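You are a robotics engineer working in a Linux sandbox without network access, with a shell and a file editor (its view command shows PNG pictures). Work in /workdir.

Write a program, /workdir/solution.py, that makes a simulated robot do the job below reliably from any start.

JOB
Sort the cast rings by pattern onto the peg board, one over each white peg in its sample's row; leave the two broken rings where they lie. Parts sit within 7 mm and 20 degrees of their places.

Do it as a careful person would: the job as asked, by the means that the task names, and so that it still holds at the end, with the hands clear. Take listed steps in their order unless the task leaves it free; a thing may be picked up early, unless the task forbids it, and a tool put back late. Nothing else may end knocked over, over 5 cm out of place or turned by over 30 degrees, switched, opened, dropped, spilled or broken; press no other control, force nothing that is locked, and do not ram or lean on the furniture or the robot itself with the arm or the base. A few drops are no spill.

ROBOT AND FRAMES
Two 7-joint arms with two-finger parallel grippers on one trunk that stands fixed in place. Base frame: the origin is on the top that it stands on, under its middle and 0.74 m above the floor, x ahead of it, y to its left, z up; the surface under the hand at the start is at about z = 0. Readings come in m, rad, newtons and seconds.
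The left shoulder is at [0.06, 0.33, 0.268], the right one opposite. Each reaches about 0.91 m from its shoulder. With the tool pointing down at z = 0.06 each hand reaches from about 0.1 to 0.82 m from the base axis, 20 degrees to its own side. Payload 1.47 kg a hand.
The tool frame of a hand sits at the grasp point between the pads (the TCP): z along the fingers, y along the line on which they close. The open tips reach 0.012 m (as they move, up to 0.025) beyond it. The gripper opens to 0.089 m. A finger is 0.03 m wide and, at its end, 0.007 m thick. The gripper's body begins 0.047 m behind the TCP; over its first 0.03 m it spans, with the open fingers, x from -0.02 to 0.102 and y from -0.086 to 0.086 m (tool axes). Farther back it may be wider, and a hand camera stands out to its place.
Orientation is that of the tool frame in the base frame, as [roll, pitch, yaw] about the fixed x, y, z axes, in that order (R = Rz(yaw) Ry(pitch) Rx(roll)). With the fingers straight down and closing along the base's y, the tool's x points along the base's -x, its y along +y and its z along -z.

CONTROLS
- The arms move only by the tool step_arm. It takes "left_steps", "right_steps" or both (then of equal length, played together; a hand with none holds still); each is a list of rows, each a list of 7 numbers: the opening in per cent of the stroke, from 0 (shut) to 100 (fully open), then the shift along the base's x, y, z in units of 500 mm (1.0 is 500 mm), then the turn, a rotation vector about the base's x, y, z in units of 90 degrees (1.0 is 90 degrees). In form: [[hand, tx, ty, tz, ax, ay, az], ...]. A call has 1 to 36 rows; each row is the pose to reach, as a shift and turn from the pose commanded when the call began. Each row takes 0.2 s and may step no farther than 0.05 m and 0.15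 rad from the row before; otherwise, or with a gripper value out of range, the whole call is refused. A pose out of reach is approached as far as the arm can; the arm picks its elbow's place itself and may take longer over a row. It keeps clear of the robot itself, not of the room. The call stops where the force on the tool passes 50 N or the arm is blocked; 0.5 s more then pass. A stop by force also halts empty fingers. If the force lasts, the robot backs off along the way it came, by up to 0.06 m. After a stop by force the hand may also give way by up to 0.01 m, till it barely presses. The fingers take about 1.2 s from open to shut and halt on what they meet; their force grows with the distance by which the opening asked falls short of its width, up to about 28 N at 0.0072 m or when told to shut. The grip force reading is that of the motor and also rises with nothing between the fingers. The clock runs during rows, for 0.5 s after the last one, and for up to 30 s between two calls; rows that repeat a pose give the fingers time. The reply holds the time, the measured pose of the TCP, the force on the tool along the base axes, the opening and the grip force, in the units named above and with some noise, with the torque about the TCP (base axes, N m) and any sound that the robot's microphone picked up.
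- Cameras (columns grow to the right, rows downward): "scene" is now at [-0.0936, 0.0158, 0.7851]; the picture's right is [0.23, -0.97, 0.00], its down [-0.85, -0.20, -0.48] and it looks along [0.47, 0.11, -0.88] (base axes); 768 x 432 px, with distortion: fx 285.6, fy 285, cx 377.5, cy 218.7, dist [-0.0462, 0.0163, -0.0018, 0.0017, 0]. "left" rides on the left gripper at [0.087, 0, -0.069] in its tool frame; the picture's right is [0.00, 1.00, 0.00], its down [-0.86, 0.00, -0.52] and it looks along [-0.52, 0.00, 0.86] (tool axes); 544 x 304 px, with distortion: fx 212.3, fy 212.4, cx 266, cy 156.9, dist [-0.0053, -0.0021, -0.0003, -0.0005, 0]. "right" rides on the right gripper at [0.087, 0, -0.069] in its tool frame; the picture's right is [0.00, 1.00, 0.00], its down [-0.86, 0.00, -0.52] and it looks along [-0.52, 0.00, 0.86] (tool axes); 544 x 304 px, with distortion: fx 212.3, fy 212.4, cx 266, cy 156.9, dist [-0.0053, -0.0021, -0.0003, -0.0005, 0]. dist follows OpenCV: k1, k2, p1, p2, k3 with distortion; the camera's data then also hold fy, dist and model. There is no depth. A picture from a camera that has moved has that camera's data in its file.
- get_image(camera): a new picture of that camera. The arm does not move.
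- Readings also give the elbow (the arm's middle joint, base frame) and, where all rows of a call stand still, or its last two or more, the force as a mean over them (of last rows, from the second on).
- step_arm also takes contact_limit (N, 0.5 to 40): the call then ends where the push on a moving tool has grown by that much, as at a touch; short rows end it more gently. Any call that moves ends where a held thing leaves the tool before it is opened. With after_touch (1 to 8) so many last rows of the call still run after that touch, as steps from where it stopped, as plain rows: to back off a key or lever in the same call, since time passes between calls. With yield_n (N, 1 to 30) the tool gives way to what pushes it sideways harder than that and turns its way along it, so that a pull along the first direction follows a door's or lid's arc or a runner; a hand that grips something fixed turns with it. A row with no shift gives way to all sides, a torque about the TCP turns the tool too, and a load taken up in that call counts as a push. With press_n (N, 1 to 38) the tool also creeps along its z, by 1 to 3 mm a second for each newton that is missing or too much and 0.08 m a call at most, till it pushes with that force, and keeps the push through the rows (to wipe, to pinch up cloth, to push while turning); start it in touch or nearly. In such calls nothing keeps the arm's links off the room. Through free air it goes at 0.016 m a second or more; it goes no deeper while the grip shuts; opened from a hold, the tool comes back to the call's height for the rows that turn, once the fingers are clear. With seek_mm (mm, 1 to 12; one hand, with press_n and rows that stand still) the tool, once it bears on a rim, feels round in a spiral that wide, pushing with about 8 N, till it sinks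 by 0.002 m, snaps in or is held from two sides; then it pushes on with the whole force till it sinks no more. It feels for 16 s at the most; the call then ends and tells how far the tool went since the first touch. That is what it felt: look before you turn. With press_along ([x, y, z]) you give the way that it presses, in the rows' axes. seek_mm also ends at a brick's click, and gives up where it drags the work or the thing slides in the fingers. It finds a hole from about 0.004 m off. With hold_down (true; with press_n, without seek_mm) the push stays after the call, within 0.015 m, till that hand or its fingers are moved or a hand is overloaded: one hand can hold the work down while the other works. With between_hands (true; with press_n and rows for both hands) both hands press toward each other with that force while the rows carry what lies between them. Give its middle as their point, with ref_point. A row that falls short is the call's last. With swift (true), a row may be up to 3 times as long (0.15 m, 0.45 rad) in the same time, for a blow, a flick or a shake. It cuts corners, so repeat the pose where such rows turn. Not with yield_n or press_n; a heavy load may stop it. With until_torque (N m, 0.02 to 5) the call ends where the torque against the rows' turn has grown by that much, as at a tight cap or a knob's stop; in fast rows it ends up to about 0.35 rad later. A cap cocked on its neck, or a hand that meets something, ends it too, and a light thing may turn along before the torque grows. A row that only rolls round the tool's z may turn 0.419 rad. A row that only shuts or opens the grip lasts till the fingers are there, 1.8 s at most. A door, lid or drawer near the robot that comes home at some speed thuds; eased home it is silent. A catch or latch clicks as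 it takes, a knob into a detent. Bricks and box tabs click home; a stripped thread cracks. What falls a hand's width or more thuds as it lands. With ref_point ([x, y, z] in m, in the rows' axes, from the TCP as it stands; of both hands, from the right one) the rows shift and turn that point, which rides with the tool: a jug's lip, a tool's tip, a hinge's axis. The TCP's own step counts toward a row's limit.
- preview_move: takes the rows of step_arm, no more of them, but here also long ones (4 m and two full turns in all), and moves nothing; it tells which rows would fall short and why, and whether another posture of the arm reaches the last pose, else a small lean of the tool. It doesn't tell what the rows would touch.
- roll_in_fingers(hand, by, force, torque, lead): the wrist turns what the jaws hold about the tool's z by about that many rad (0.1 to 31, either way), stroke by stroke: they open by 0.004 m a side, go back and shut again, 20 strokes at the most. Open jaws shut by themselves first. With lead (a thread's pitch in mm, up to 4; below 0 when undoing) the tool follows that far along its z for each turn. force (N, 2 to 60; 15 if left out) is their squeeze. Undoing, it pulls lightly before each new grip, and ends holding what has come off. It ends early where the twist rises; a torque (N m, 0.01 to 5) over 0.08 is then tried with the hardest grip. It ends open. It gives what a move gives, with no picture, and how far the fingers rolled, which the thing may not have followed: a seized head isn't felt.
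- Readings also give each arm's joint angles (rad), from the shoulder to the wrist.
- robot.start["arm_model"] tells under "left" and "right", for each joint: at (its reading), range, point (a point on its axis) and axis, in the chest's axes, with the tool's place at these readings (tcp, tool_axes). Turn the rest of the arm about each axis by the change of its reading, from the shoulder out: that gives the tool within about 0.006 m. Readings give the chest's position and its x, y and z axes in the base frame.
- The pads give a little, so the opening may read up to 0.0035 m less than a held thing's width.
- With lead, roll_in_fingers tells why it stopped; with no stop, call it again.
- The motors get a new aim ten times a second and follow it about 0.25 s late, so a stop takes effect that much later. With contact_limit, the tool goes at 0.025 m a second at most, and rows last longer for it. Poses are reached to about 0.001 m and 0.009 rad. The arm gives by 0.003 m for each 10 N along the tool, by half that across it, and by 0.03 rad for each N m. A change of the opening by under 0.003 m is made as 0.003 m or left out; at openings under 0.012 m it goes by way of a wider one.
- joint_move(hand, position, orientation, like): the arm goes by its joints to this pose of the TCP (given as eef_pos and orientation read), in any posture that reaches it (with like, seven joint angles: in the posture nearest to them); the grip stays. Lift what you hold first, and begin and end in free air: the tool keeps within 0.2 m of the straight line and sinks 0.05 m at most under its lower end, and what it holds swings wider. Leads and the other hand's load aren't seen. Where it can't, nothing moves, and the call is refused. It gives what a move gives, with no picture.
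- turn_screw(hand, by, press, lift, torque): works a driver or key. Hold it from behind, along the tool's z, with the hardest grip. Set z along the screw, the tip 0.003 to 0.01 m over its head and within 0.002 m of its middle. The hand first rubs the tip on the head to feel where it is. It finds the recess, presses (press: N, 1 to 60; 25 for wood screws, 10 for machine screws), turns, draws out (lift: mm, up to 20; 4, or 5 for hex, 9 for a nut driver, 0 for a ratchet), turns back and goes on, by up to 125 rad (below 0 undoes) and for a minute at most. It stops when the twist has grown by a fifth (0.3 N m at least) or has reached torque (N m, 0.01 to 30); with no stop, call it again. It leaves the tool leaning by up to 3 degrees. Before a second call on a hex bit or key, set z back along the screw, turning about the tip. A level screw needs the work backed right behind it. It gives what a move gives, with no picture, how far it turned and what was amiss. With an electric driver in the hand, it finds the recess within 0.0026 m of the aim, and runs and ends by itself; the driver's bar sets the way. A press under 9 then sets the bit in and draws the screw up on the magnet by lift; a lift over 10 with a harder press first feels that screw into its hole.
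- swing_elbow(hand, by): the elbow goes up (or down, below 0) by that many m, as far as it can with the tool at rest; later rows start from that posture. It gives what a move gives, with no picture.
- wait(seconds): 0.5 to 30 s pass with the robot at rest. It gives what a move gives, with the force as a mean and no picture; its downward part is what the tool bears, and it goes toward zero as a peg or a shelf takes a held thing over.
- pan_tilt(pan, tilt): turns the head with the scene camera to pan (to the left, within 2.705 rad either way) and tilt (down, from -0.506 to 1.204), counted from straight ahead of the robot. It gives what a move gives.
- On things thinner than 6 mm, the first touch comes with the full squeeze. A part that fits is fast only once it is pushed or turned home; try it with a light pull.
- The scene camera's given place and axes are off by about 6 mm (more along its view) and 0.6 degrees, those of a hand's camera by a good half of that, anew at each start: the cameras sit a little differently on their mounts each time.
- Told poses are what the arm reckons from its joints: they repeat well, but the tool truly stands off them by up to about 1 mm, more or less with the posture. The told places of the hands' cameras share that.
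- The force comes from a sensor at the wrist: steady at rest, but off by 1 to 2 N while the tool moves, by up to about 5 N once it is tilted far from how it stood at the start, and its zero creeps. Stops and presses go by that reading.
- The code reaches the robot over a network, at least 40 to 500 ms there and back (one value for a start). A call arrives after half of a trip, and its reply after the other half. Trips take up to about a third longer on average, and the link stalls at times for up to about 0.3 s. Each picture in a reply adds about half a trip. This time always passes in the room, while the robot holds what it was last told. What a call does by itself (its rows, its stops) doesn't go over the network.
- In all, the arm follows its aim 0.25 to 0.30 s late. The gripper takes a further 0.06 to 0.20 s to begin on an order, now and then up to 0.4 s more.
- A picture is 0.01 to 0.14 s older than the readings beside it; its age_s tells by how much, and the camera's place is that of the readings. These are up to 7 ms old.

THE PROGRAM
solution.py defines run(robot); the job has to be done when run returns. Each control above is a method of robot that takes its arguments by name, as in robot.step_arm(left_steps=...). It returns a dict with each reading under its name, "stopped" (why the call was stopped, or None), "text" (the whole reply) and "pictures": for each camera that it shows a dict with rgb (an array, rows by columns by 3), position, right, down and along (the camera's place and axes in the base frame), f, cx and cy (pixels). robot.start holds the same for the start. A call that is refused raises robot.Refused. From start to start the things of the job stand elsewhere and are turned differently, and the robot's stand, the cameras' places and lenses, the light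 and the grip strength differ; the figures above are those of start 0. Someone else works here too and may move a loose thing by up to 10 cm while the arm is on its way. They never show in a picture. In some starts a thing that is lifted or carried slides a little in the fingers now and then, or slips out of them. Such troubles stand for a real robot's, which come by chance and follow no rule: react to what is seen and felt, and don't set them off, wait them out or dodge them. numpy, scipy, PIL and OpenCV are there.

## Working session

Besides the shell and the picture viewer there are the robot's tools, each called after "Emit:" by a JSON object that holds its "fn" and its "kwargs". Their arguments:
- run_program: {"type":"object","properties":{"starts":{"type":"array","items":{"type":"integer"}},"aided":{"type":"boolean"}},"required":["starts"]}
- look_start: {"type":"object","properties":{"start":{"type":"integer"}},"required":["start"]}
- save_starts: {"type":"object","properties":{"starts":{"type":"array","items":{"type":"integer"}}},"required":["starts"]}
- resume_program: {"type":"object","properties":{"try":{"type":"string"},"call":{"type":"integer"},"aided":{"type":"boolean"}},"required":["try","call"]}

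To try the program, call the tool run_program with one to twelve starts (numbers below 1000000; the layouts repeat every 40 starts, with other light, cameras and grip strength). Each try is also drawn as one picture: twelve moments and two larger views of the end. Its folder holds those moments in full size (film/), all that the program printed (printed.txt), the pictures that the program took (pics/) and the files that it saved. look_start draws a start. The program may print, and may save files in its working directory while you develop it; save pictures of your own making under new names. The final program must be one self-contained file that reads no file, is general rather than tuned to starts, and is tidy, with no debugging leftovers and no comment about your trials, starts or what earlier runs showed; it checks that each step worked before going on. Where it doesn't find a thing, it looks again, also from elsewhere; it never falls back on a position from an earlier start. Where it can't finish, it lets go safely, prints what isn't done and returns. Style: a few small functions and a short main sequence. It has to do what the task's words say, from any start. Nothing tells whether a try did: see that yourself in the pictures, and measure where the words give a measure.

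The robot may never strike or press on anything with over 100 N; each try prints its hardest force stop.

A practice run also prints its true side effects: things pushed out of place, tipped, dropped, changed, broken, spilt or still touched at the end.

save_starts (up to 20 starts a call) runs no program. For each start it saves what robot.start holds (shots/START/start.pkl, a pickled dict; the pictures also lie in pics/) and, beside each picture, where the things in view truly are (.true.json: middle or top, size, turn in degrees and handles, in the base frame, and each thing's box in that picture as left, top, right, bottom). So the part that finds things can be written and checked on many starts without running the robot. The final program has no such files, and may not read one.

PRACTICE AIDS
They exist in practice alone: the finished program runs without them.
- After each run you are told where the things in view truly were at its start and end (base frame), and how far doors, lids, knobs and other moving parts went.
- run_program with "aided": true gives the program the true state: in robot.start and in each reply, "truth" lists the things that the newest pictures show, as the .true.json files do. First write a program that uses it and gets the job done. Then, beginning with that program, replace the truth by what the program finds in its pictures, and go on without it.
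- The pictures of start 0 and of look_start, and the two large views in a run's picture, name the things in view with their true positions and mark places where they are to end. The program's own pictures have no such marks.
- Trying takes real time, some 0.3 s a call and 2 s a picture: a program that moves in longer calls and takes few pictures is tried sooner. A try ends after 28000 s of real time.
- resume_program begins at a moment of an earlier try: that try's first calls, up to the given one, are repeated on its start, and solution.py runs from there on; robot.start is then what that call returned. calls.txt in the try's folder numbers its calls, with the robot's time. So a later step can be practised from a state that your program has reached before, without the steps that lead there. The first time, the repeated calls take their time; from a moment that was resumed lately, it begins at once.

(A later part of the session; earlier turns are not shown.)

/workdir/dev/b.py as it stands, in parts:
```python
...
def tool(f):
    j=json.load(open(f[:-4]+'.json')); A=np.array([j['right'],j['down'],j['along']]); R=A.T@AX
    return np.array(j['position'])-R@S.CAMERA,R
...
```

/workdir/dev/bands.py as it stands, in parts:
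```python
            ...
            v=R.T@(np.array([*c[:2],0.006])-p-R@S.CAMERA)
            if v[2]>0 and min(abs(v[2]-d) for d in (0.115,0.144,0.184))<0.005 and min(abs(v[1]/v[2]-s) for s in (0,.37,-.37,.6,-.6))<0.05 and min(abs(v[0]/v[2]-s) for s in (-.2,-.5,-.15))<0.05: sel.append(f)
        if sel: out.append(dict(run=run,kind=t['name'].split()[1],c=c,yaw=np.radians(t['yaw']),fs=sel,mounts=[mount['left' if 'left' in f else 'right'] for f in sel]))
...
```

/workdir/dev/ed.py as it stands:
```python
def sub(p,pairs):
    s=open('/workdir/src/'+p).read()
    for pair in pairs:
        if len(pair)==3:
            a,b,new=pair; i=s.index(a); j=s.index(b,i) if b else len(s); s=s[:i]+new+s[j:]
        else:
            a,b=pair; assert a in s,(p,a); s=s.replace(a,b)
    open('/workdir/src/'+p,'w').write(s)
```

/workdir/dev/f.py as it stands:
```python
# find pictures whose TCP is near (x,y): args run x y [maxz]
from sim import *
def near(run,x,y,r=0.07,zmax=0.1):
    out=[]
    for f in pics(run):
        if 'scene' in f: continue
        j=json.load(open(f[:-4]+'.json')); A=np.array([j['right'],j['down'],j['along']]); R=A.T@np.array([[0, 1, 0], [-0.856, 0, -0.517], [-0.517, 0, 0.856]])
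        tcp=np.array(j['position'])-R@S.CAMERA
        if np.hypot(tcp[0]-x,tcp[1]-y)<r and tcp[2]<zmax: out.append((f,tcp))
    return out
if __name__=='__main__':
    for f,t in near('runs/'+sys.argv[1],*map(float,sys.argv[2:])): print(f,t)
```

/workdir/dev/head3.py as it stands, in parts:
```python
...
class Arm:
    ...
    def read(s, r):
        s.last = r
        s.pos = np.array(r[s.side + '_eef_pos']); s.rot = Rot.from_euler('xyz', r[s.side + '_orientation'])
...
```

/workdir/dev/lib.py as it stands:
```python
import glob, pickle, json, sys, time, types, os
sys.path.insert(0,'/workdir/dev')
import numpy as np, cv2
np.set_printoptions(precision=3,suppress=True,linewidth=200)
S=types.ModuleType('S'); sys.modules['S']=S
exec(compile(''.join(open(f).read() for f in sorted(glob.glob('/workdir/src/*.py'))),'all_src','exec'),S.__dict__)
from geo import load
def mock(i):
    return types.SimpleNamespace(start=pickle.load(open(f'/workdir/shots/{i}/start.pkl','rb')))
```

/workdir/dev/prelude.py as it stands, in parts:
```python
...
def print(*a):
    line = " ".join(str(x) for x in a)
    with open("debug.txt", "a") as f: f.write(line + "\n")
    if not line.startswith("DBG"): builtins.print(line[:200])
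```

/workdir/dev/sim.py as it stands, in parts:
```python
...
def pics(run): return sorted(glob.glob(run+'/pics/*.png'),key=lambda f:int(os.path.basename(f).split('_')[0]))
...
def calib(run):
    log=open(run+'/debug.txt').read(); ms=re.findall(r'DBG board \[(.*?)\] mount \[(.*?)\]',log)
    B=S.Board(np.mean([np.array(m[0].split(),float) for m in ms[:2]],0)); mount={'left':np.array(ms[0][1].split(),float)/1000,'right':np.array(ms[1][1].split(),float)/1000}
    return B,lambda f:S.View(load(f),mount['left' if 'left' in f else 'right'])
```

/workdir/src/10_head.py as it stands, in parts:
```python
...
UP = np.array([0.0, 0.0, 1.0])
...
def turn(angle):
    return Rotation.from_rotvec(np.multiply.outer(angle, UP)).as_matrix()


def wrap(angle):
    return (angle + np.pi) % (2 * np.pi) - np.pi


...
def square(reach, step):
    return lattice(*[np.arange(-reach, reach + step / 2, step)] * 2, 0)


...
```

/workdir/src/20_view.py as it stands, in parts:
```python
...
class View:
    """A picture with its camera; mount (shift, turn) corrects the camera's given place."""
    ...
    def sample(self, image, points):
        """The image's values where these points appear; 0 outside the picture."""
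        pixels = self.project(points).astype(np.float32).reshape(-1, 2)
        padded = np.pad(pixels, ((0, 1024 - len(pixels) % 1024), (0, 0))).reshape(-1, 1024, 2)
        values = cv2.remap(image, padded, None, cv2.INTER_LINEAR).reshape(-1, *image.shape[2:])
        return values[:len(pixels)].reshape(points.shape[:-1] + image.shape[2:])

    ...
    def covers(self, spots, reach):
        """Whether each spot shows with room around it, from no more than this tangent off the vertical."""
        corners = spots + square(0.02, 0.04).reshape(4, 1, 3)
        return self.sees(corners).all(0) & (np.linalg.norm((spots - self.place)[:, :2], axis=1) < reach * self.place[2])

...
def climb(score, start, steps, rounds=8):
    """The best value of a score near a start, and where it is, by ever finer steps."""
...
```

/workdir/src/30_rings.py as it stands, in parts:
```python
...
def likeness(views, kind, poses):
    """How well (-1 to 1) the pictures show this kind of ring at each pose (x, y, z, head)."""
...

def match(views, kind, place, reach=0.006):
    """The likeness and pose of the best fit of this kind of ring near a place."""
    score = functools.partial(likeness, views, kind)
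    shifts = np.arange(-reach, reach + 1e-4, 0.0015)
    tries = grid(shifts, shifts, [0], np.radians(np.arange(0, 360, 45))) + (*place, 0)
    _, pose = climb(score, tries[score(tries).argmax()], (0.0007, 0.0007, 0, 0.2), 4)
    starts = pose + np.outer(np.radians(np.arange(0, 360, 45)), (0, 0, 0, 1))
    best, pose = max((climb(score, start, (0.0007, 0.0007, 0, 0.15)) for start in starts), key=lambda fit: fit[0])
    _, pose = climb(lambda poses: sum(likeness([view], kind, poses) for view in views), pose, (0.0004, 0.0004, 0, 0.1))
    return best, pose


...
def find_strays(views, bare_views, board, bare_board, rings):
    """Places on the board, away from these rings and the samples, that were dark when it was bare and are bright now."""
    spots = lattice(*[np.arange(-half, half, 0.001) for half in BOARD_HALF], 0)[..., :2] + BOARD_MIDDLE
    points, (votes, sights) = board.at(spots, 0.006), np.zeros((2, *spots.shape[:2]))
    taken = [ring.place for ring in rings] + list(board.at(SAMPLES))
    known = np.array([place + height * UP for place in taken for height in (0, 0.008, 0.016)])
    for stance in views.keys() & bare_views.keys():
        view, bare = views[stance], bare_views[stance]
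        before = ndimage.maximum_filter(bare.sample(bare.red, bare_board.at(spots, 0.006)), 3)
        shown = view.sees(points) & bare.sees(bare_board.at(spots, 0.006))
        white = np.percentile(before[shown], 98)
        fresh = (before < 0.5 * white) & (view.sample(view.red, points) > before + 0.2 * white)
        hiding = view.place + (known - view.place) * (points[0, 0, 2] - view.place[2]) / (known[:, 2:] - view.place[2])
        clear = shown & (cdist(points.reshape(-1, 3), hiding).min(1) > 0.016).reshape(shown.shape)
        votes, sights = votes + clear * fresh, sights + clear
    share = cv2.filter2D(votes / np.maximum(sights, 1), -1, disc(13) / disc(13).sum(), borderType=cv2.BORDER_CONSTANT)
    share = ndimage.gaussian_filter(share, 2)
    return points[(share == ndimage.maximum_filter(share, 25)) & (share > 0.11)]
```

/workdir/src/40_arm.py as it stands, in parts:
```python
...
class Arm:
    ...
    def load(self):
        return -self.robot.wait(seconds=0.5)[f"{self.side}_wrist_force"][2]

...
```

```bash
cd /workdir && sed -i 's/<0.005 and min/<0.009 and min/; s/<0.05 and min/<0.09 and min/; s/<0.05: sel/<0.09: sel/' dev/bands.py && python dev/bands.py && cat > dev/c.py <<'E'
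from lib import *
D=[o for o in pickle.load(open('/tmp/close.pkl','rb')) if o['kind']=='band']
res=[]
for o in D:
    vs=[S.View(load(f),m) for f,m in zip(o['fs'],o['mounts'])][-2:]
    sc,p=S.match(vs,'band',np.array([*o['c'][:2],0]),0.003)
    e=S.wrap(p[3]-o['yaw']); k=round(e/(np.pi/4)); p[3]-=k*np.pi/4; o['pose']=p; o['sc']=sc; o['k']=k
    P=p+np.outer(np.arange(8)*np.pi/4,(0,0,0,1))
    a=np.array([S.climb(lambda q:S.likeness(vs,'band',q),s,(0.0007,0.0007,0,0.05))[0] for s in P])
    b=sum(S.likeness([v],'band',P) for v in vs)/len(vs); c=S.likeness(vs,'band',P)
    res.append([len(vs),sc,k]+[x[0]-x[1:].max() for x in (a,b,c)])
    # rectified patches in the ring's axes
    pts=S.square(0.017,0.00025)@S.turn(-p[3])+(*p[:2],0.005)
    o['patch']=[v.sample(v.red,pts) for v in vs]
res=np.array(res); print(len(res)); print(np.percentile(res[:,3:],(0,2,5,10,25,50),axis=0))
for i in np.argsort(res[:,3])[:14]: print(D[i]['run'],D[i]['c'],res[i])
pickle.dump(D,open('/tmp/bands.pkl','wb'))
n=lambda a:(a-a.mean())/a.std()
mean=np.mean([n(np.min([n(q) for q in o['patch']],0)) for o in D],0)
T=[np.clip(mean*60+90,0,255)]+[np.clip(q*1.1,0,255) for i in np.argsort(res[:,3])[:7] for q in (D[i]['patch']*2)[:2]]
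T=[cv2.resize(t.astype(np.uint8),None,fx=2,fy=2) for t in T]
cv2.imwrite('pics/st.png',np.vstack([np.hstack(T[i:i+5]) for i in (0,5,10)]))
E
time python dev/c.py
```

```text
Counter({('signet', 2): 97, ('band', 2): 88, ('ribbed', 2): 76, ('ribbed', 3): 60, ('signet', 3): 42, ('ribbed', 4): 36, ('oval', 2): 32, ('oval', 3): 24, ('band', 3): 23, ('band', 1): 15, ('signet', 4): 14, ('ribbed', 5): 8, ('signet', 1): 7, ('ribbed', 1): 7, ('band', 4): 4, ('signet', 5): 3, ('oval', 4): 2, ('band', 5): 2, ('ribbed', 7): 1, ('ribbed', 6): 1, ('oval', 5): 1, ('signet', 6): 1})
132
[[ 0.001 -0.002  0.002]
 [ 0.003  0.002  0.003]
 [ 0.004  0.005  0.004]
 [ 0.005  0.006  0.006]
 [ 0.009  0.01   0.01 ]
 [ 0.012  0.013  0.013]]
runs/025_start19 (0.251, 0.299, 0.003) [1.    0.954 0.    0.001 0.002 0.002]
runs/013_start1 (0.46, 0.244, 0.003) [2.    0.93  0.    0.002 0.004 0.003]
runs/013_start3 (0.399, 0.226, 0.003) [ 2.     0.954  0.     0.003 -0.002  0.003]
runs/019_start6 (0.532, 0.194, 0.003) [2.    0.968 0.    0.003 0.006 0.004]
runs/031_start99 (0.251, 0.299, 0.003) [1.    0.949 0.    0.003 0.005 0.005]
runs/013_start2 (0.405, 0.312, 0.003) [2.    0.945 0.    0.004 0.005 0.004]
runs/031_start87 (0.527, 0.157, 0.003) [2.    0.968 0.    0.004 0.006 0.004]
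runs/031_start85 (0.517, 0.205, 0.003) [2.    0.965 0.    0.004 0.004 0.004]
runs/024_start10 (0.394, 0.314, 0.003) [2.    0.965 0.    0.004 0.005 0.005]
runs/019_start9 (0.268, 0.333, 0.003) [2.    0.914 0.    0.005 0.017 0.004]
runs/031_start94 (0.361, 0.259, 0.003) [2.    0.949 0.    0.005 0.005 0.005]
runs/031_start82 (0.316, 0.286, 0.003) [1.    0.955 0.    0.005 0.006 0.006]
runs/014_start0 (0.434, 0.254, 0.003) [2.    0.967 0.    0.005 0.008 0.006]
runs/025_start18 (0.367, 0.224, 0.003) [2.    0.961 0.    0.005 0.006 0.006]
real	0m46.124s
user	0m45.339s
sys	0m0.740s
```

View /workdir/pics/st.png

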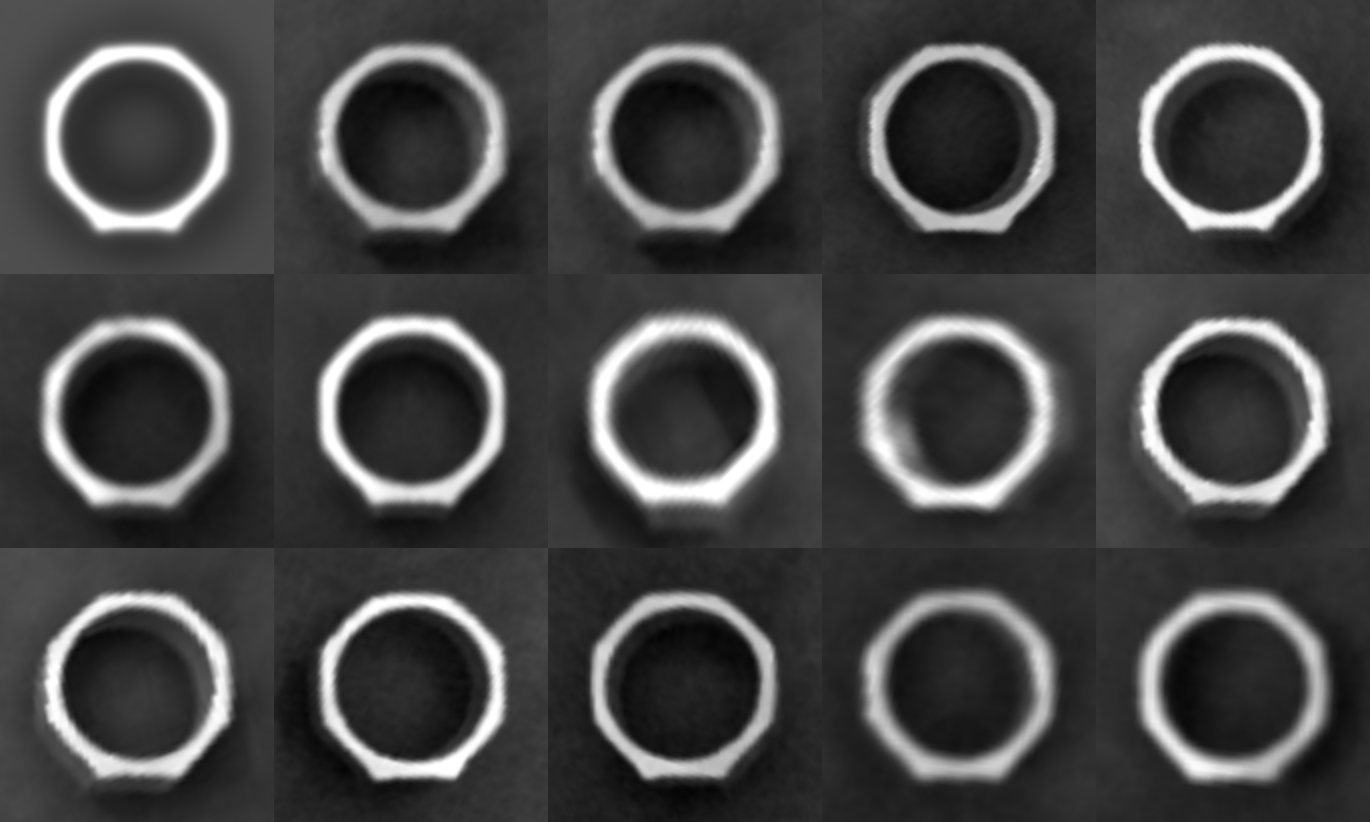

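```bash
cd /workdir && cat > dev/bands2.py <<'E'
# every picture that shows a band ring from near, with its pose fitted in that picture
from b import *
out=[]
for run in sorted(glob.glob('runs/01[3-9]_start*')+glob.glob('runs/0[2-9]*_start*')):
    if not os.path.exists(run+'/debug.txt'): continue
    st=int(run.split('start')[-1])%40; log=open(run+'/debug.txt').read()
    if 'DBG take' not in log or not os.path.exists(f'shots/{st}'): continue
    th={tuple(t['centre']):t for f in glob.glob(f'/workdir/shots/{st}/pics/*.true.json') for t in json.load(open(f))['things'] if 'band' in t['name']}
    calls=[l.split() for l in open(run+'/calls.txt')]; first=[int(c[0]) for c in calls if c[-1]=='step_arm' and int(c[0])>6][0]
    ms=re.findall(r'DBG board \[(.*?)\] mount \[(.*?)\]',log)
    mount={'left':np.array(ms[0][1].split(),float)/1000,'right':np.array(ms[1][1].split(),float)/1000}
    for f in pics(run):
        if 'scene' in f or not 0<int(os.path.basename(f).split('_')[0])<first: continue
        p,R=tool(f); v=None
        for c,t in th.items():
            d=np.array([*c[:2],0.005])-p-R@S.CAMERA
            if np.linalg.norm(d)>0.23 or np.hypot(*d[:2])>-1.1*d[2]: continue
            m=mount['left' if 'left' in f else 'right']; v=v or S.View(load(f),m)
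            if not v.covers(np.array([[*c[:2],0.005]]),1.2)[0]: continue
            sc,pose=S.climb(lambda q:S.likeness([v],'band',q),np.array([*c[:2],0,np.radians(t['yaw'])]),(0.001,0.001,0,0.04))
            if sc<0.7: continue
            r=np.arange(8,16.01,0.25)/1000; a=np.radians(np.arange(0,360,2.5))
            pts=S.turn(pose[3]+a)[:,None,:,0]*r[:,None]+(*pose[:2],0.0049)
            out.append(dict(run=run,c=c,f=f,m=m,pose=pose,sc=sc,dist=np.linalg.norm(d),slant=np.hypot(*d[:2])/-d[2],polar=v.sample(v.red,pts)))
pickle.dump(out,open('/tmp/bands2.pkl','wb')); print(len(out))
E
time python dev/bands2.py; cat > dev/c.py <<'E'
from lib import *
D=pickle.load(open('/tmp/bands2.pkl','rb')); P=np.array([o['polar'] for o in D]); r=np.arange(8,16.01,0.25)
dist=np.array([o['dist'] for o in D]); sl=np.array([o['slant'] for o in D])
def edges(P,lo=10.5,hi=14.5,mode=0):
    sel=(r>=lo)&(r<=hi); Q=P[...,sel]
    peak=P[...,(r>=9.5)&(r<=11.5)].max(-1,keepdims=True); bg=P[...,r>=14.5].mean(-1,keepdims=True)
    if mode==0: N=np.clip((Q-bg)/(peak-bg+1),0,1)
    if mode==1: N=np.clip(((Q-bg)/(peak-bg+1)-0.3)/0.4,0,1)
    if mode==2: N=np.clip(((Q-bg)/(peak-bg+1)-0.4)/0.4,0,1)
    if mode==3: N=np.clip(Q/peak-0.5,0,0.3)/0.3
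    if mode==4: N=Q/peak
    return N.sum(-1)*0.25+lo
E=edges(P,mode=1); print(np.round(np.median(E,0)[:37],2))
for mode in range(5):
  for off in (3,4,5,9):
    E=edges(P,mode=mode); E=(E+np.roll(E,1,1)+np.roll(E,-1,1))/3
    C=(E-(np.roll(E,off,1)+np.roll(E,-off,1))/2)[:,9::18]; F=C+np.roll(C,1,1); m=F[:,0]-F[:,1:].max(1)
    print(mode,off,'wrong',(m<0).sum(),'near',(m[(dist<0.16)]<0).sum(),(dist<0.16).sum(),'pct',np.percentile(m,(1,5,25,50)).round(3),'z',(m.mean()/m.std()).round(2))
E
python dev/c.py
```

```text
332
[11.8  11.8  11.84 11.89 11.98 12.11 12.31 12.53 12.75 12.81 12.75 12.51 12.26 12.05 11.9  11.82 11.75 11.71 11.69 11.69 11.7  11.72 11.76 11.81 11.89 11.97 12.06 12.11 12.07 11.99 11.9  11.84 11.78
 11.73 11.7  11.67 11.67]
0 3 wrong 1 near 0 296 pct [0.057 0.107 0.182 0.239] z 3.01
0 4 wrong 0 near 0 296 pct [0.122 0.196 0.283 0.358] z 3.75
0 5 wrong 0 near 0 296 pct [0.183 0.255 0.37  0.442] z 4.38
0 9 wrong 0 near 0 296 pct [0.23  0.312 0.457 0.53 ] z 4.64
1 3 wrong 0 near 0 296 pct [0.06  0.131 0.203 0.26 ] z 3.38
1 4 wrong 0 near 0 296 pct [0.151 0.234 0.313 0.377] z 4.34
1 5 wrong 0 near 0 296 pct [0.215 0.305 0.393 0.466] z 5.14
1 9 wrong 0 near 0 296 pct [0.298 0.375 0.482 0.556] z 5.52
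2 3 wrong 0 near 0 296 pct [0.063 0.125 0.202 0.258] z 3.28
2 4 wrong 0 near 0 296 pct [0.145 0.223 0.308 0.374] z 4.19
2 5 wrong 0 near 0 296 pct [0.215 0.292 0.389 0.46 ] z 4.89
2 9 wrong 0 near 0 296 pct [0.296 0.362 0.469 0.553] z 5.25
3 3 wrong 0 near 0 296 pct [0.062 0.123 0.211 0.261] z 3.29
3 4 wrong 0 near 0 296 pct [0.139 0.22  0.314 0.378] z 4.2
3 5 wrong 0 near 0 296 pct [0.219 0.302 0.393 0.464] z 4.92
3 9 wrong 0 near 0 296 pct [0.279 0.363 0.478 0.558] z 5.35
4 3 wrong 2 near 1 296 pct [0.023 0.086 0.156 0.203] z 2.84
4 4 wrong 1 near 0 296 pct [0.104 0.156 0.247 0.305] z 3.56
4 5 wrong 1 near 0 296 pct [0.134 0.223 0.313 0.383] z 4.18
4 9 wrong 0 near 0 296 pct [0.19  0.279 0.394 0.47 ] z 4.61
real	0m10.114s
user	0m9.858s
sys	0m0.317s
```

```bash
cd /workdir && python - <<'E'
import sys; sys.path.insert(0,'dev')
from ed import sub
sub('30_rings.py', [('''def match(views''','''def band_head(views, pose):
    """A band has eight faces; its head is the one between the two corners that stand out most."""
    angles = pose[3] + np.radians(np.arange(0, 360, 22.5))
    rays = turn(angles)[:, None, :, 0] * np.arange(0.0105, 0.0156, 0.00025)[:, None] + pose[:3] + 0.005 * UP
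    shades = np.array([view.sample(view.red, rays) for view in views])
    rim, beside = shades[..., :4].max(2, keepdims=True), shades[..., -4:].mean(2, keepdims=True)
    faces, corners = np.clip((shades - beside) / (np.abs(rim - beside) + 1), 0.3, 0.7).sum((0, 2)).reshape(8, 2).T
    rises = corners - (faces + np.roll(faces, -1)) / 2
    return angles[2 * np.argmax(rises + np.roll(rises, 1))]


def match(views'''),
("""    _, pose = climb(lambda poses: sum(""","""    if kind == "band":
        pose[3] = band_head(views, pose)
    _, pose = climb(lambda poses: sum("""),
("Places on the board, away from these rings and the samples, that were dark when it was bare and are bright now.","Places on the board, away from these rings and the samples, that have turned from dark to bright.")])
E
cat > dev/c.py <<'E'
from b import *
import collections
bad=0;n=0
D=pickle.load(open('/tmp/bands2.pkl','rb'))
for o in D:
    v=S.View(load(o['f']),o['m'])
    for k in (1,-1,4):
        sc,p=S.climb(lambda q:S.likeness([v],'band',q),o['pose']+(0,0,0,k*np.pi/4),(0.0007,0.0007,0,0.1)); n+=1
        if abs(S.wrap(S.band_head([v],p)-o['pose'][3]))>0.3: bad+=1; print(o['f'],o['dist'],o['slant'],o['sc'],k)
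print(bad,n)
# the known misses
for run,c,yaw in (('024_start12',(0.184,0.322),None),('029_start50',(0.221,0.284),None),('029_start51',(0.232,0.264),-59),('014_start3',(0.282,0.383),153)):
    run='runs/'+run; B,V=calib(run); st=int(run.split('start')[-1])%40
    t=[t for f in glob.glob(f'/workdir/shots/{st}/pics/*.true.json') for t in json.load(open(f))['things'] if np.hypot(*(np.array(t['centre'][:2])-c))<0.003][0]
    calls=[l.split() for l in open(run+'/calls.txt')]; first=[int(c[0]) for c in calls if c[-1]=='step_arm' and int(c[0])>6][0]
    for f in pics(run):
        if 'scene' in f or not 0<int(os.path.basename(f).split('_')[0])<first: continue
        p,R=tool(f); d=R.T@(np.array([*c,0.006])-p-R@S.CAMERA)
        if np.linalg.norm(d)<0.25 and abs(d[1]/d[2])<0.7 and -0.6<d[0]/d[2]<0:
            sc,pose=S.match([V(f)],'band',np.array([*c,0]),0.003); print(f,d[2].round(3),(d[:2]/d[2]).round(2),round(sc,2),round(np.degrees(S.wrap(pose[3]-np.radians(t['yaw'])))))
E
python dev/c.py
```

```text
runs/021_start46/pics/141_left.png 0.17192617601749885 1.083576023021405 0.9552098928264564 1
1 996
runs/029_start50/pics/169_left.png 0.115 [-0.14 -0.4 ] 0.95 -1
```

```bash
cd /workdir && python - <<'E'
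import sys; sys.path.insert(0,'dev')
from b import *
for run,c in (('024_start12',(0.184,0.322)),('029_start50',(0.221,0.284)),('029_start51',(0.232,0.264)),('014_start3',(0.282,0.383))):
    run='runs/'+run; B,V=calib(run); st=int(run.split('start')[-1])%40
    t=[t for f in glob.glob(f'/workdir/shots/{st}/pics/*.true.json') for t in json.load(open(f))['things'] if np.hypot(*(np.array(t['centre'][:2])-c))<0.003][0]
    calls=[l.split() for l in open(run+'/calls.txt')]; first=[int(c[0]) for c in calls if c[-1]=='step_arm' and int(c[0])>6][0]
    print(run,first,[l.strip() for l in open(run+'/debug.txt') if 'identify' in l and f'[{c[0]:.3f}'[:4] in l[:20] and 'band' in l][:3])
    for f in pics(run):
        if 'scene' in f or not 0<int(os.path.basename(f).split('_')[0])<first: continue
        p,R=tool(f); d=R.T@(np.array([*c,0.006])-p-R@S.CAMERA)
        if np.linalg.norm(d)<0.25 and V(f).covers(np.array([[*c,0.005]]),2)[0]:
            sc,pose=S.match([V(f)],'band',np.array([*c,0]),0.003); print(f,d[2].round(3),(d[:2]/d[2]).round(2),round(sc,2),round(np.degrees(S.wrap(pose[3]-np.radians(t['yaw'])))))
E
```

```text
runs/024_start12 179 ['DBG identify [0.1831 0.3226 0.    ] band 0.95 signet 0.11 [0.1837 0.3221 0.     7.9798]']
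runs/029_start50 171 ['DBG identify [0.2198 0.2807 0.    ] band 0.93 signet 0.43 [0.2198 0.2827 0.     5.5726]']
runs/029_start50/pics/169_left.png 0.115 [-0.14 -0.4 ] 0.95 -1
runs/029_start51 145 ['DBG identify [0.2891 0.2644 0.    ] band 0.96 signet 0.17 [0.2906 0.2649 0.     3.2224]', 'DBG identify [0.2309 0.2639 0.    ] band 0.94 signet 0.18 [0.2316 0.2639 0.     4.4556]', 'DBG identify [0.2406 0.1314 0.    ] signet 0.94 band 0.29 [0.2414 0.1352 0.     3.8298]']
runs/014_start3 159 ['DBG identify [0.281  0.3842 0.    ] band 0.94 signet 0.16 [0.2819 0.384  0.     9.7423]']
```

```bash
cd /workdir && sed -i 's/if not v.covers(np.array(\[\[\*c\[:2\],0.005\]\]),1.2)\[0\]: continue/if not v.sees(np.array([[*c[:2],0.005]]))[0]: continue/; s/>-1.1\*d\[2\]/>-1.7*d[2]/' dev/bands2.py && python dev/bands2.py && cat > dev/c.py <<'E'
from b import *
bad=0;n=0
D=pickle.load(open('/tmp/bands2.pkl','rb'))
for o in D:
    v=S.View(load(o['f']),o['m']); ks=[]
    for k in (1,-1,4):
        sc,p=S.climb(lambda q:S.likeness([v],'band',q),o['pose']+(0,0,0,k*np.pi/4),(0.0007,0.0007,0,0.1)); n+=1
        e=S.wrap(S.band_head([v],p)-o['pose'][3])
        if abs(e)>0.3: bad+=1; ks.append(round(np.degrees(e)))
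    if ks: print(o['f'],o['c'],np.round([o['dist'],o['slant'],o['sc']],2),ks)
print(bad,n, np.histogram([o['slant'] for o in D],np.arange(0,1.8,0.2))[0])
for run,c in (('024_start12',(0.184,0.322)),('029_start50',(0.221,0.284)),('029_start51',(0.232,0.264)),('014_start3',(0.282,0.383))):
    os_=[o for o in D if run in o['run'] and np.hypot(*(np.array(o['c'][:2])-c))<0.003]
    vs=[S.View(load(o['f']),o['m']) for o in os_]
    print(run,[(o['f'][-12:],round(o['slant'],2)) for o in os_], vs and round(np.degrees(S.wrap(S.match(vs,'band',np.array([*c,0]))[1][3]-os_[0]['pose'][3]))))
E
python dev/c.py
```

```text
533
runs/013_start2/pics/146_left.png (0.316, 0.286, 0.003) [0.14 0.73 0.86] [-46, -46]
runs/013_start2/pics/157_left.png (0.405, 0.312, 0.003) [0.13 0.4  0.9 ] [-43, -45, -47]
runs/014_start1/pics/147_left.png (0.46, 0.244, 0.003) [0.17 1.05 0.95] [-84]
runs/014_start1/pics/150_left.png (0.514, 0.301, 0.003) [0.17 1.06 0.85] [54]
runs/019_start9/pics/154_left.png (0.21, 0.253, 0.003) [0.18 1.15 0.79] [-93, -93, -94]
runs/021_start46/pics/141_left.png (0.417, 0.287, 0.003) [0.17 1.08 0.96] [43]
runs/024_start10/pics/154_left.png (0.441, 0.245, 0.003) [0.21 1.48 0.94] [-53]
runs/025_start11/pics/149_left.png (0.4, 0.264, 0.003) [0.16 0.98 0.97] [44]
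runs/025_start13/pics/146_left.png (0.176, 0.214, 0.003) [0.2  1.39 0.72] [-89, 41, 38]
runs/025_start18/pics/127_left.png (0.471, 0.311, 0.003) [0.21 1.47 0.76] [-33]
runs/025_start8/pics/110_left.png (0.409, 0.282, 0.003) [0.2  1.42 0.95] [143]
runs/027_start52/pics/156_left.png (0.608, 0.231, 0.003) [0.17 1.07 0.78] [-45, -44]
runs/028_start50/pics/146_left.png (0.125, 0.186, 0.003) [0.22 1.58 0.92] [-47]
runs/029_start50/pics/156_left.png (0.125, 0.186, 0.003) [0.22 1.58 0.86] [138]
runs/029_start50/pics/169_left.png (0.125, 0.186, 0.003) [0.17 1.53 0.9 ] [-47, 138, -49]
runs/029_start51/pics/136_left.png (0.445, 0.315, 0.003) [0.16 0.93 0.86] [-39]
runs/031_start82/pics/135_left.png (0.425, 0.225, 0.003) [0.2  1.43 0.93] [-38]
runs/031_start85/pics/131_left.png (0.487, 0.314, 0.003) [0.16 0.95 0.76] [-41, -42, 91]
runs/031_start96/pics/164_left.png (0.217, 0.228, 0.003) [0.17 1.05 0.83] [47, 42, 43]
33 1599 [  5  79 226  62  68  61  13  19]
024_start12 [] []
029_start50 [('160_left.png', np.float64(0.94)), ('169_left.png', np.float64(0.89))] -1
029_start51 [] []
014_start3 [] []
```

```bash
cd /workdir && python - <<'E'
for fn in ('dev/bands2.py','dev/bands.py'):
    s=open(fn).read()
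    s=s.replace("and int(c[0])>6][0]\n","and int(c[0])>6][0]\n    first=int(os.path.basename(pics(run)[2+sum(c[-1]=='get_image' for c in calls[:first])]).split('_')[0])\n")
    open(fn,'w').write(s)
E
python dev/bands2.py; python dev/bands.py; python dev/c.py | tail -32
```

```text
994
Counter({('band', 2): 148, ('signet', 2): 142, ('ribbed', 2): 88, ('ribbed', 3): 67, ('signet', 3): 55, ('band', 3): 49, ('ribbed', 4): 46, ('oval', 2): 31, ('oval', 3): 25, ('signet', 4): 22, ('band', 4): 11, ('ribbed', 5): 9, ('band', 5): 7, ('band', 1): 6, ('signet', 5): 4, ('ribbed', 6): 2, ('oval', 4): 2, ('signet', 6): 2, ('ribbed', 1): 1, ('ribbed', 7): 1, ('oval', 5): 1})
runs/019_start9/pics/169_left.png (0.044, 0.219, 0.003) [0.22 1.54 0.91] [39]
runs/021_start46/pics/141_left.png (0.417, 0.287, 0.003) [0.17 1.08 0.96] [43]
runs/024_start10/pics/154_left.png (0.441, 0.245, 0.003) [0.21 1.48 0.94] [-53]
runs/025_start11/pics/149_left.png (0.4, 0.264, 0.003) [0.16 0.98 0.97] [44]
runs/025_start13/pics/146_left.png (0.176, 0.214, 0.003) [0.2  1.39 0.72] [-89, 41, 38]
runs/025_start13/pics/166_left.png (0.123, 0.22, 0.003) [0.16 1.42 0.92] [43]
runs/025_start15/pics/181_left.png (0.101, 0.243, 0.003) [0.22 1.58 0.9 ] [-50, -89, -88]
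runs/025_start17/pics/177_left.png (0.267, 0.356, 0.003) [0.19 1.24 0.95] [48, 47]
runs/025_start18/pics/127_left.png (0.471, 0.311, 0.003) [0.21 1.47 0.76] [-33]
runs/025_start8/pics/110_left.png (0.409, 0.282, 0.003) [0.2  1.42 0.95] [143]
runs/027_start52/pics/156_left.png (0.608, 0.231, 0.003) [0.17 1.07 0.78] [-45, -44]
runs/028_start50/pics/146_left.png (0.125, 0.186, 0.003) [0.22 1.58 0.92] [-47]
runs/028_start50/pics/160_left.png (0.125, 0.186, 0.003) [0.17 1.56 0.89] [-49, 138]
runs/028_start50/pics/164_left.png (0.125, 0.186, 0.003) [0.14 1.14 0.95] [-45]
runs/028_start50/pics/166_left.png (0.125, 0.186, 0.003) [0.17 1.52 0.92] [-38]
runs/029_start50/pics/156_left.png (0.125, 0.186, 0.003) [0.22 1.58 0.86] [138]
runs/029_start50/pics/169_left.png (0.125, 0.186, 0.003) [0.17 1.53 0.9 ] [-47, 138, -49]
runs/029_start51/pics/136_left.png (0.445, 0.315, 0.003) [0.16 0.93 0.86] [-39]
runs/029_start57/pics/189_left.png (0.174, 0.239, 0.003) [0.18 1.14 0.93] [43]
runs/029_start57/pics/213_left.png (0.159, 0.355, 0.003) [0.19 1.31 0.89] [-138, -137]
runs/031_start82/pics/135_left.png (0.425, 0.225, 0.003) [0.2  1.43 0.93] [-38]
runs/031_start82/pics/157_left.png (0.425, 0.225, 0.003) [0.2  1.43 0.94] [-42]
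runs/031_start85/pics/131_left.png (0.487, 0.314, 0.003) [0.16 0.95 0.76] [-41, -42, 91]
runs/031_start85/pics/161_left.png (0.162, 0.265, 0.003) [0.2  0.98 0.94] [-41]
runs/031_start86/pics/155_left.png (0.377, 0.222, 0.003) [0.21 1.47 0.92] [39]
runs/031_start96/pics/164_left.png (0.217, 0.228, 0.003) [0.17 1.05 0.83] [47, 42, 43]
runs/031_start96/pics/182_left.png (0.362, 0.314, 0.003) [0.18 1.19 0.95] [41]
57 2982 [ 29 177 331 123 147 105  31  47]
024_start12 [('197_left.png', np.float64(0.38)), ('199_left.png', np.float64(0.37))] -1
029_start50 [('160_left.png', np.float64(0.94)), ('169_left.png', np.float64(0.89)), ('171_left.png', np.float64(0.85)), ('174_left.png', np.float64(1.33)), ('176_left.png', np.float64(0.65))] 0
029_start51 [('145_left.png', np.float64(0.62)), ('147_left.png', np.float64(1.26)), ('154_left.png', np.float64(0.38)), ('156_left.png', np.float64(0.37)), ('170_left.png', np.float64(1.51))] -1
014_start3 [('167_left.png', np.float64(0.43)), ('169_left.png', np.float64(0.42))] 0
```

```bash
cd /workdir && cat > dev/c.py <<'E'
from b import *
def rises(views,pose):
    angles = pose[3] + np.radians(np.arange(0, 360, 22.5))
    rays = S.turn(angles)[:, None, :, 0] * np.arange(0.0105, 0.0156, 0.00025)[:, None] + pose[:3] + 0.005 * S.UP
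    shades = np.array([view.sample(view.red, rays) for view in views])
    rim, beside = shades[..., :4].max(2, keepdims=True), shades[..., -4:].mean(2, keepdims=True)
    faces, corners = np.clip((shades - beside) / (np.abs(rim - beside) + 1), 0.3, 0.7).sum((0, 2)).reshape(8, 2).T
    r = corners - (faces + np.roll(faces, -1)) / 2
    return (r+np.roll(r,1))/len(views)*0.25/0.4
D=[o for o in pickle.load(open('/tmp/close.pkl','rb')) if o['kind']=='band']
res=[]
for o in D:
    sel=[]
    for f,m in zip(o['fs'],o['mounts']):
        p,R=tool(f); d=R.T@(np.array([*o['c'][:2],0.006])-p-R@S.CAMERA); sel.append((f,m,d[1]/d[2],R))
    pairs=[(a,b) for a,b in zip(sel,sel[1:]) if abs(a[2]+0.37)<0.08 and abs(b[2]-0.37)<0.08 and np.abs(a[3]-b[3]).max()<0.03] or [sel[-1:]]
    vs=[S.View(load(f),m) for f,m,*_ in pairs[-1]]
    sc,p=S.match(vs,'band',np.array([*o['c'][:2],0])+np.append(np.random.uniform(-0.003,0.003,2),0))
    e=S.wrap(p[3]-o['yaw']); F=rises(vs,p)
    res.append([len(vs),sc,np.degrees(e),F[0]-F[1:].max()])
res=np.array(res); print(len(res),(res[:,0]==2).sum(),np.abs(res[:,2]).max(),res[:,3].mean()/res[:,3].std())
for i in np.argsort(res[:,3])[:10]: print(D[i]['run'],D[i]['c'],res[i])
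E
time python dev/c.py
```

```text
221 214 2.183308670086098 6.9659447827989585
runs/013_start1 (0.17, 0.376, 0.003) [2.    0.956 1.869 0.267]
runs/014_start1 (0.242, 0.14, 0.003) [2.    0.957 0.214 0.302]
runs/014_start0 (0.152, 0.359, 0.003) [ 2.     0.957 -0.064  0.371]
runs/029_start57 (0.174, 0.239, 0.003) [2.    0.968 0.099 0.396]
runs/014_start0 (0.215, 0.33, 0.003) [2.    0.965 1.311 0.403]
runs/031_start80 (0.215, 0.33, 0.003) [2.    0.863 0.32  0.404]
runs/031_start80 (0.434, 0.254, 0.003) [2.    0.919 1.    0.422]
runs/019_start14 (0.317, 0.33, 0.003) [ 2.     0.956 -0.026  0.422]
runs/031_start86 (0.532, 0.194, 0.003) [2.    0.972 0.075 0.424]
runs/029_start57 (0.159, 0.355, 0.003) [2.    0.954 0.655 0.435]
real	0m56.201s
user	0m52.726s
sys	0m4.572s
```

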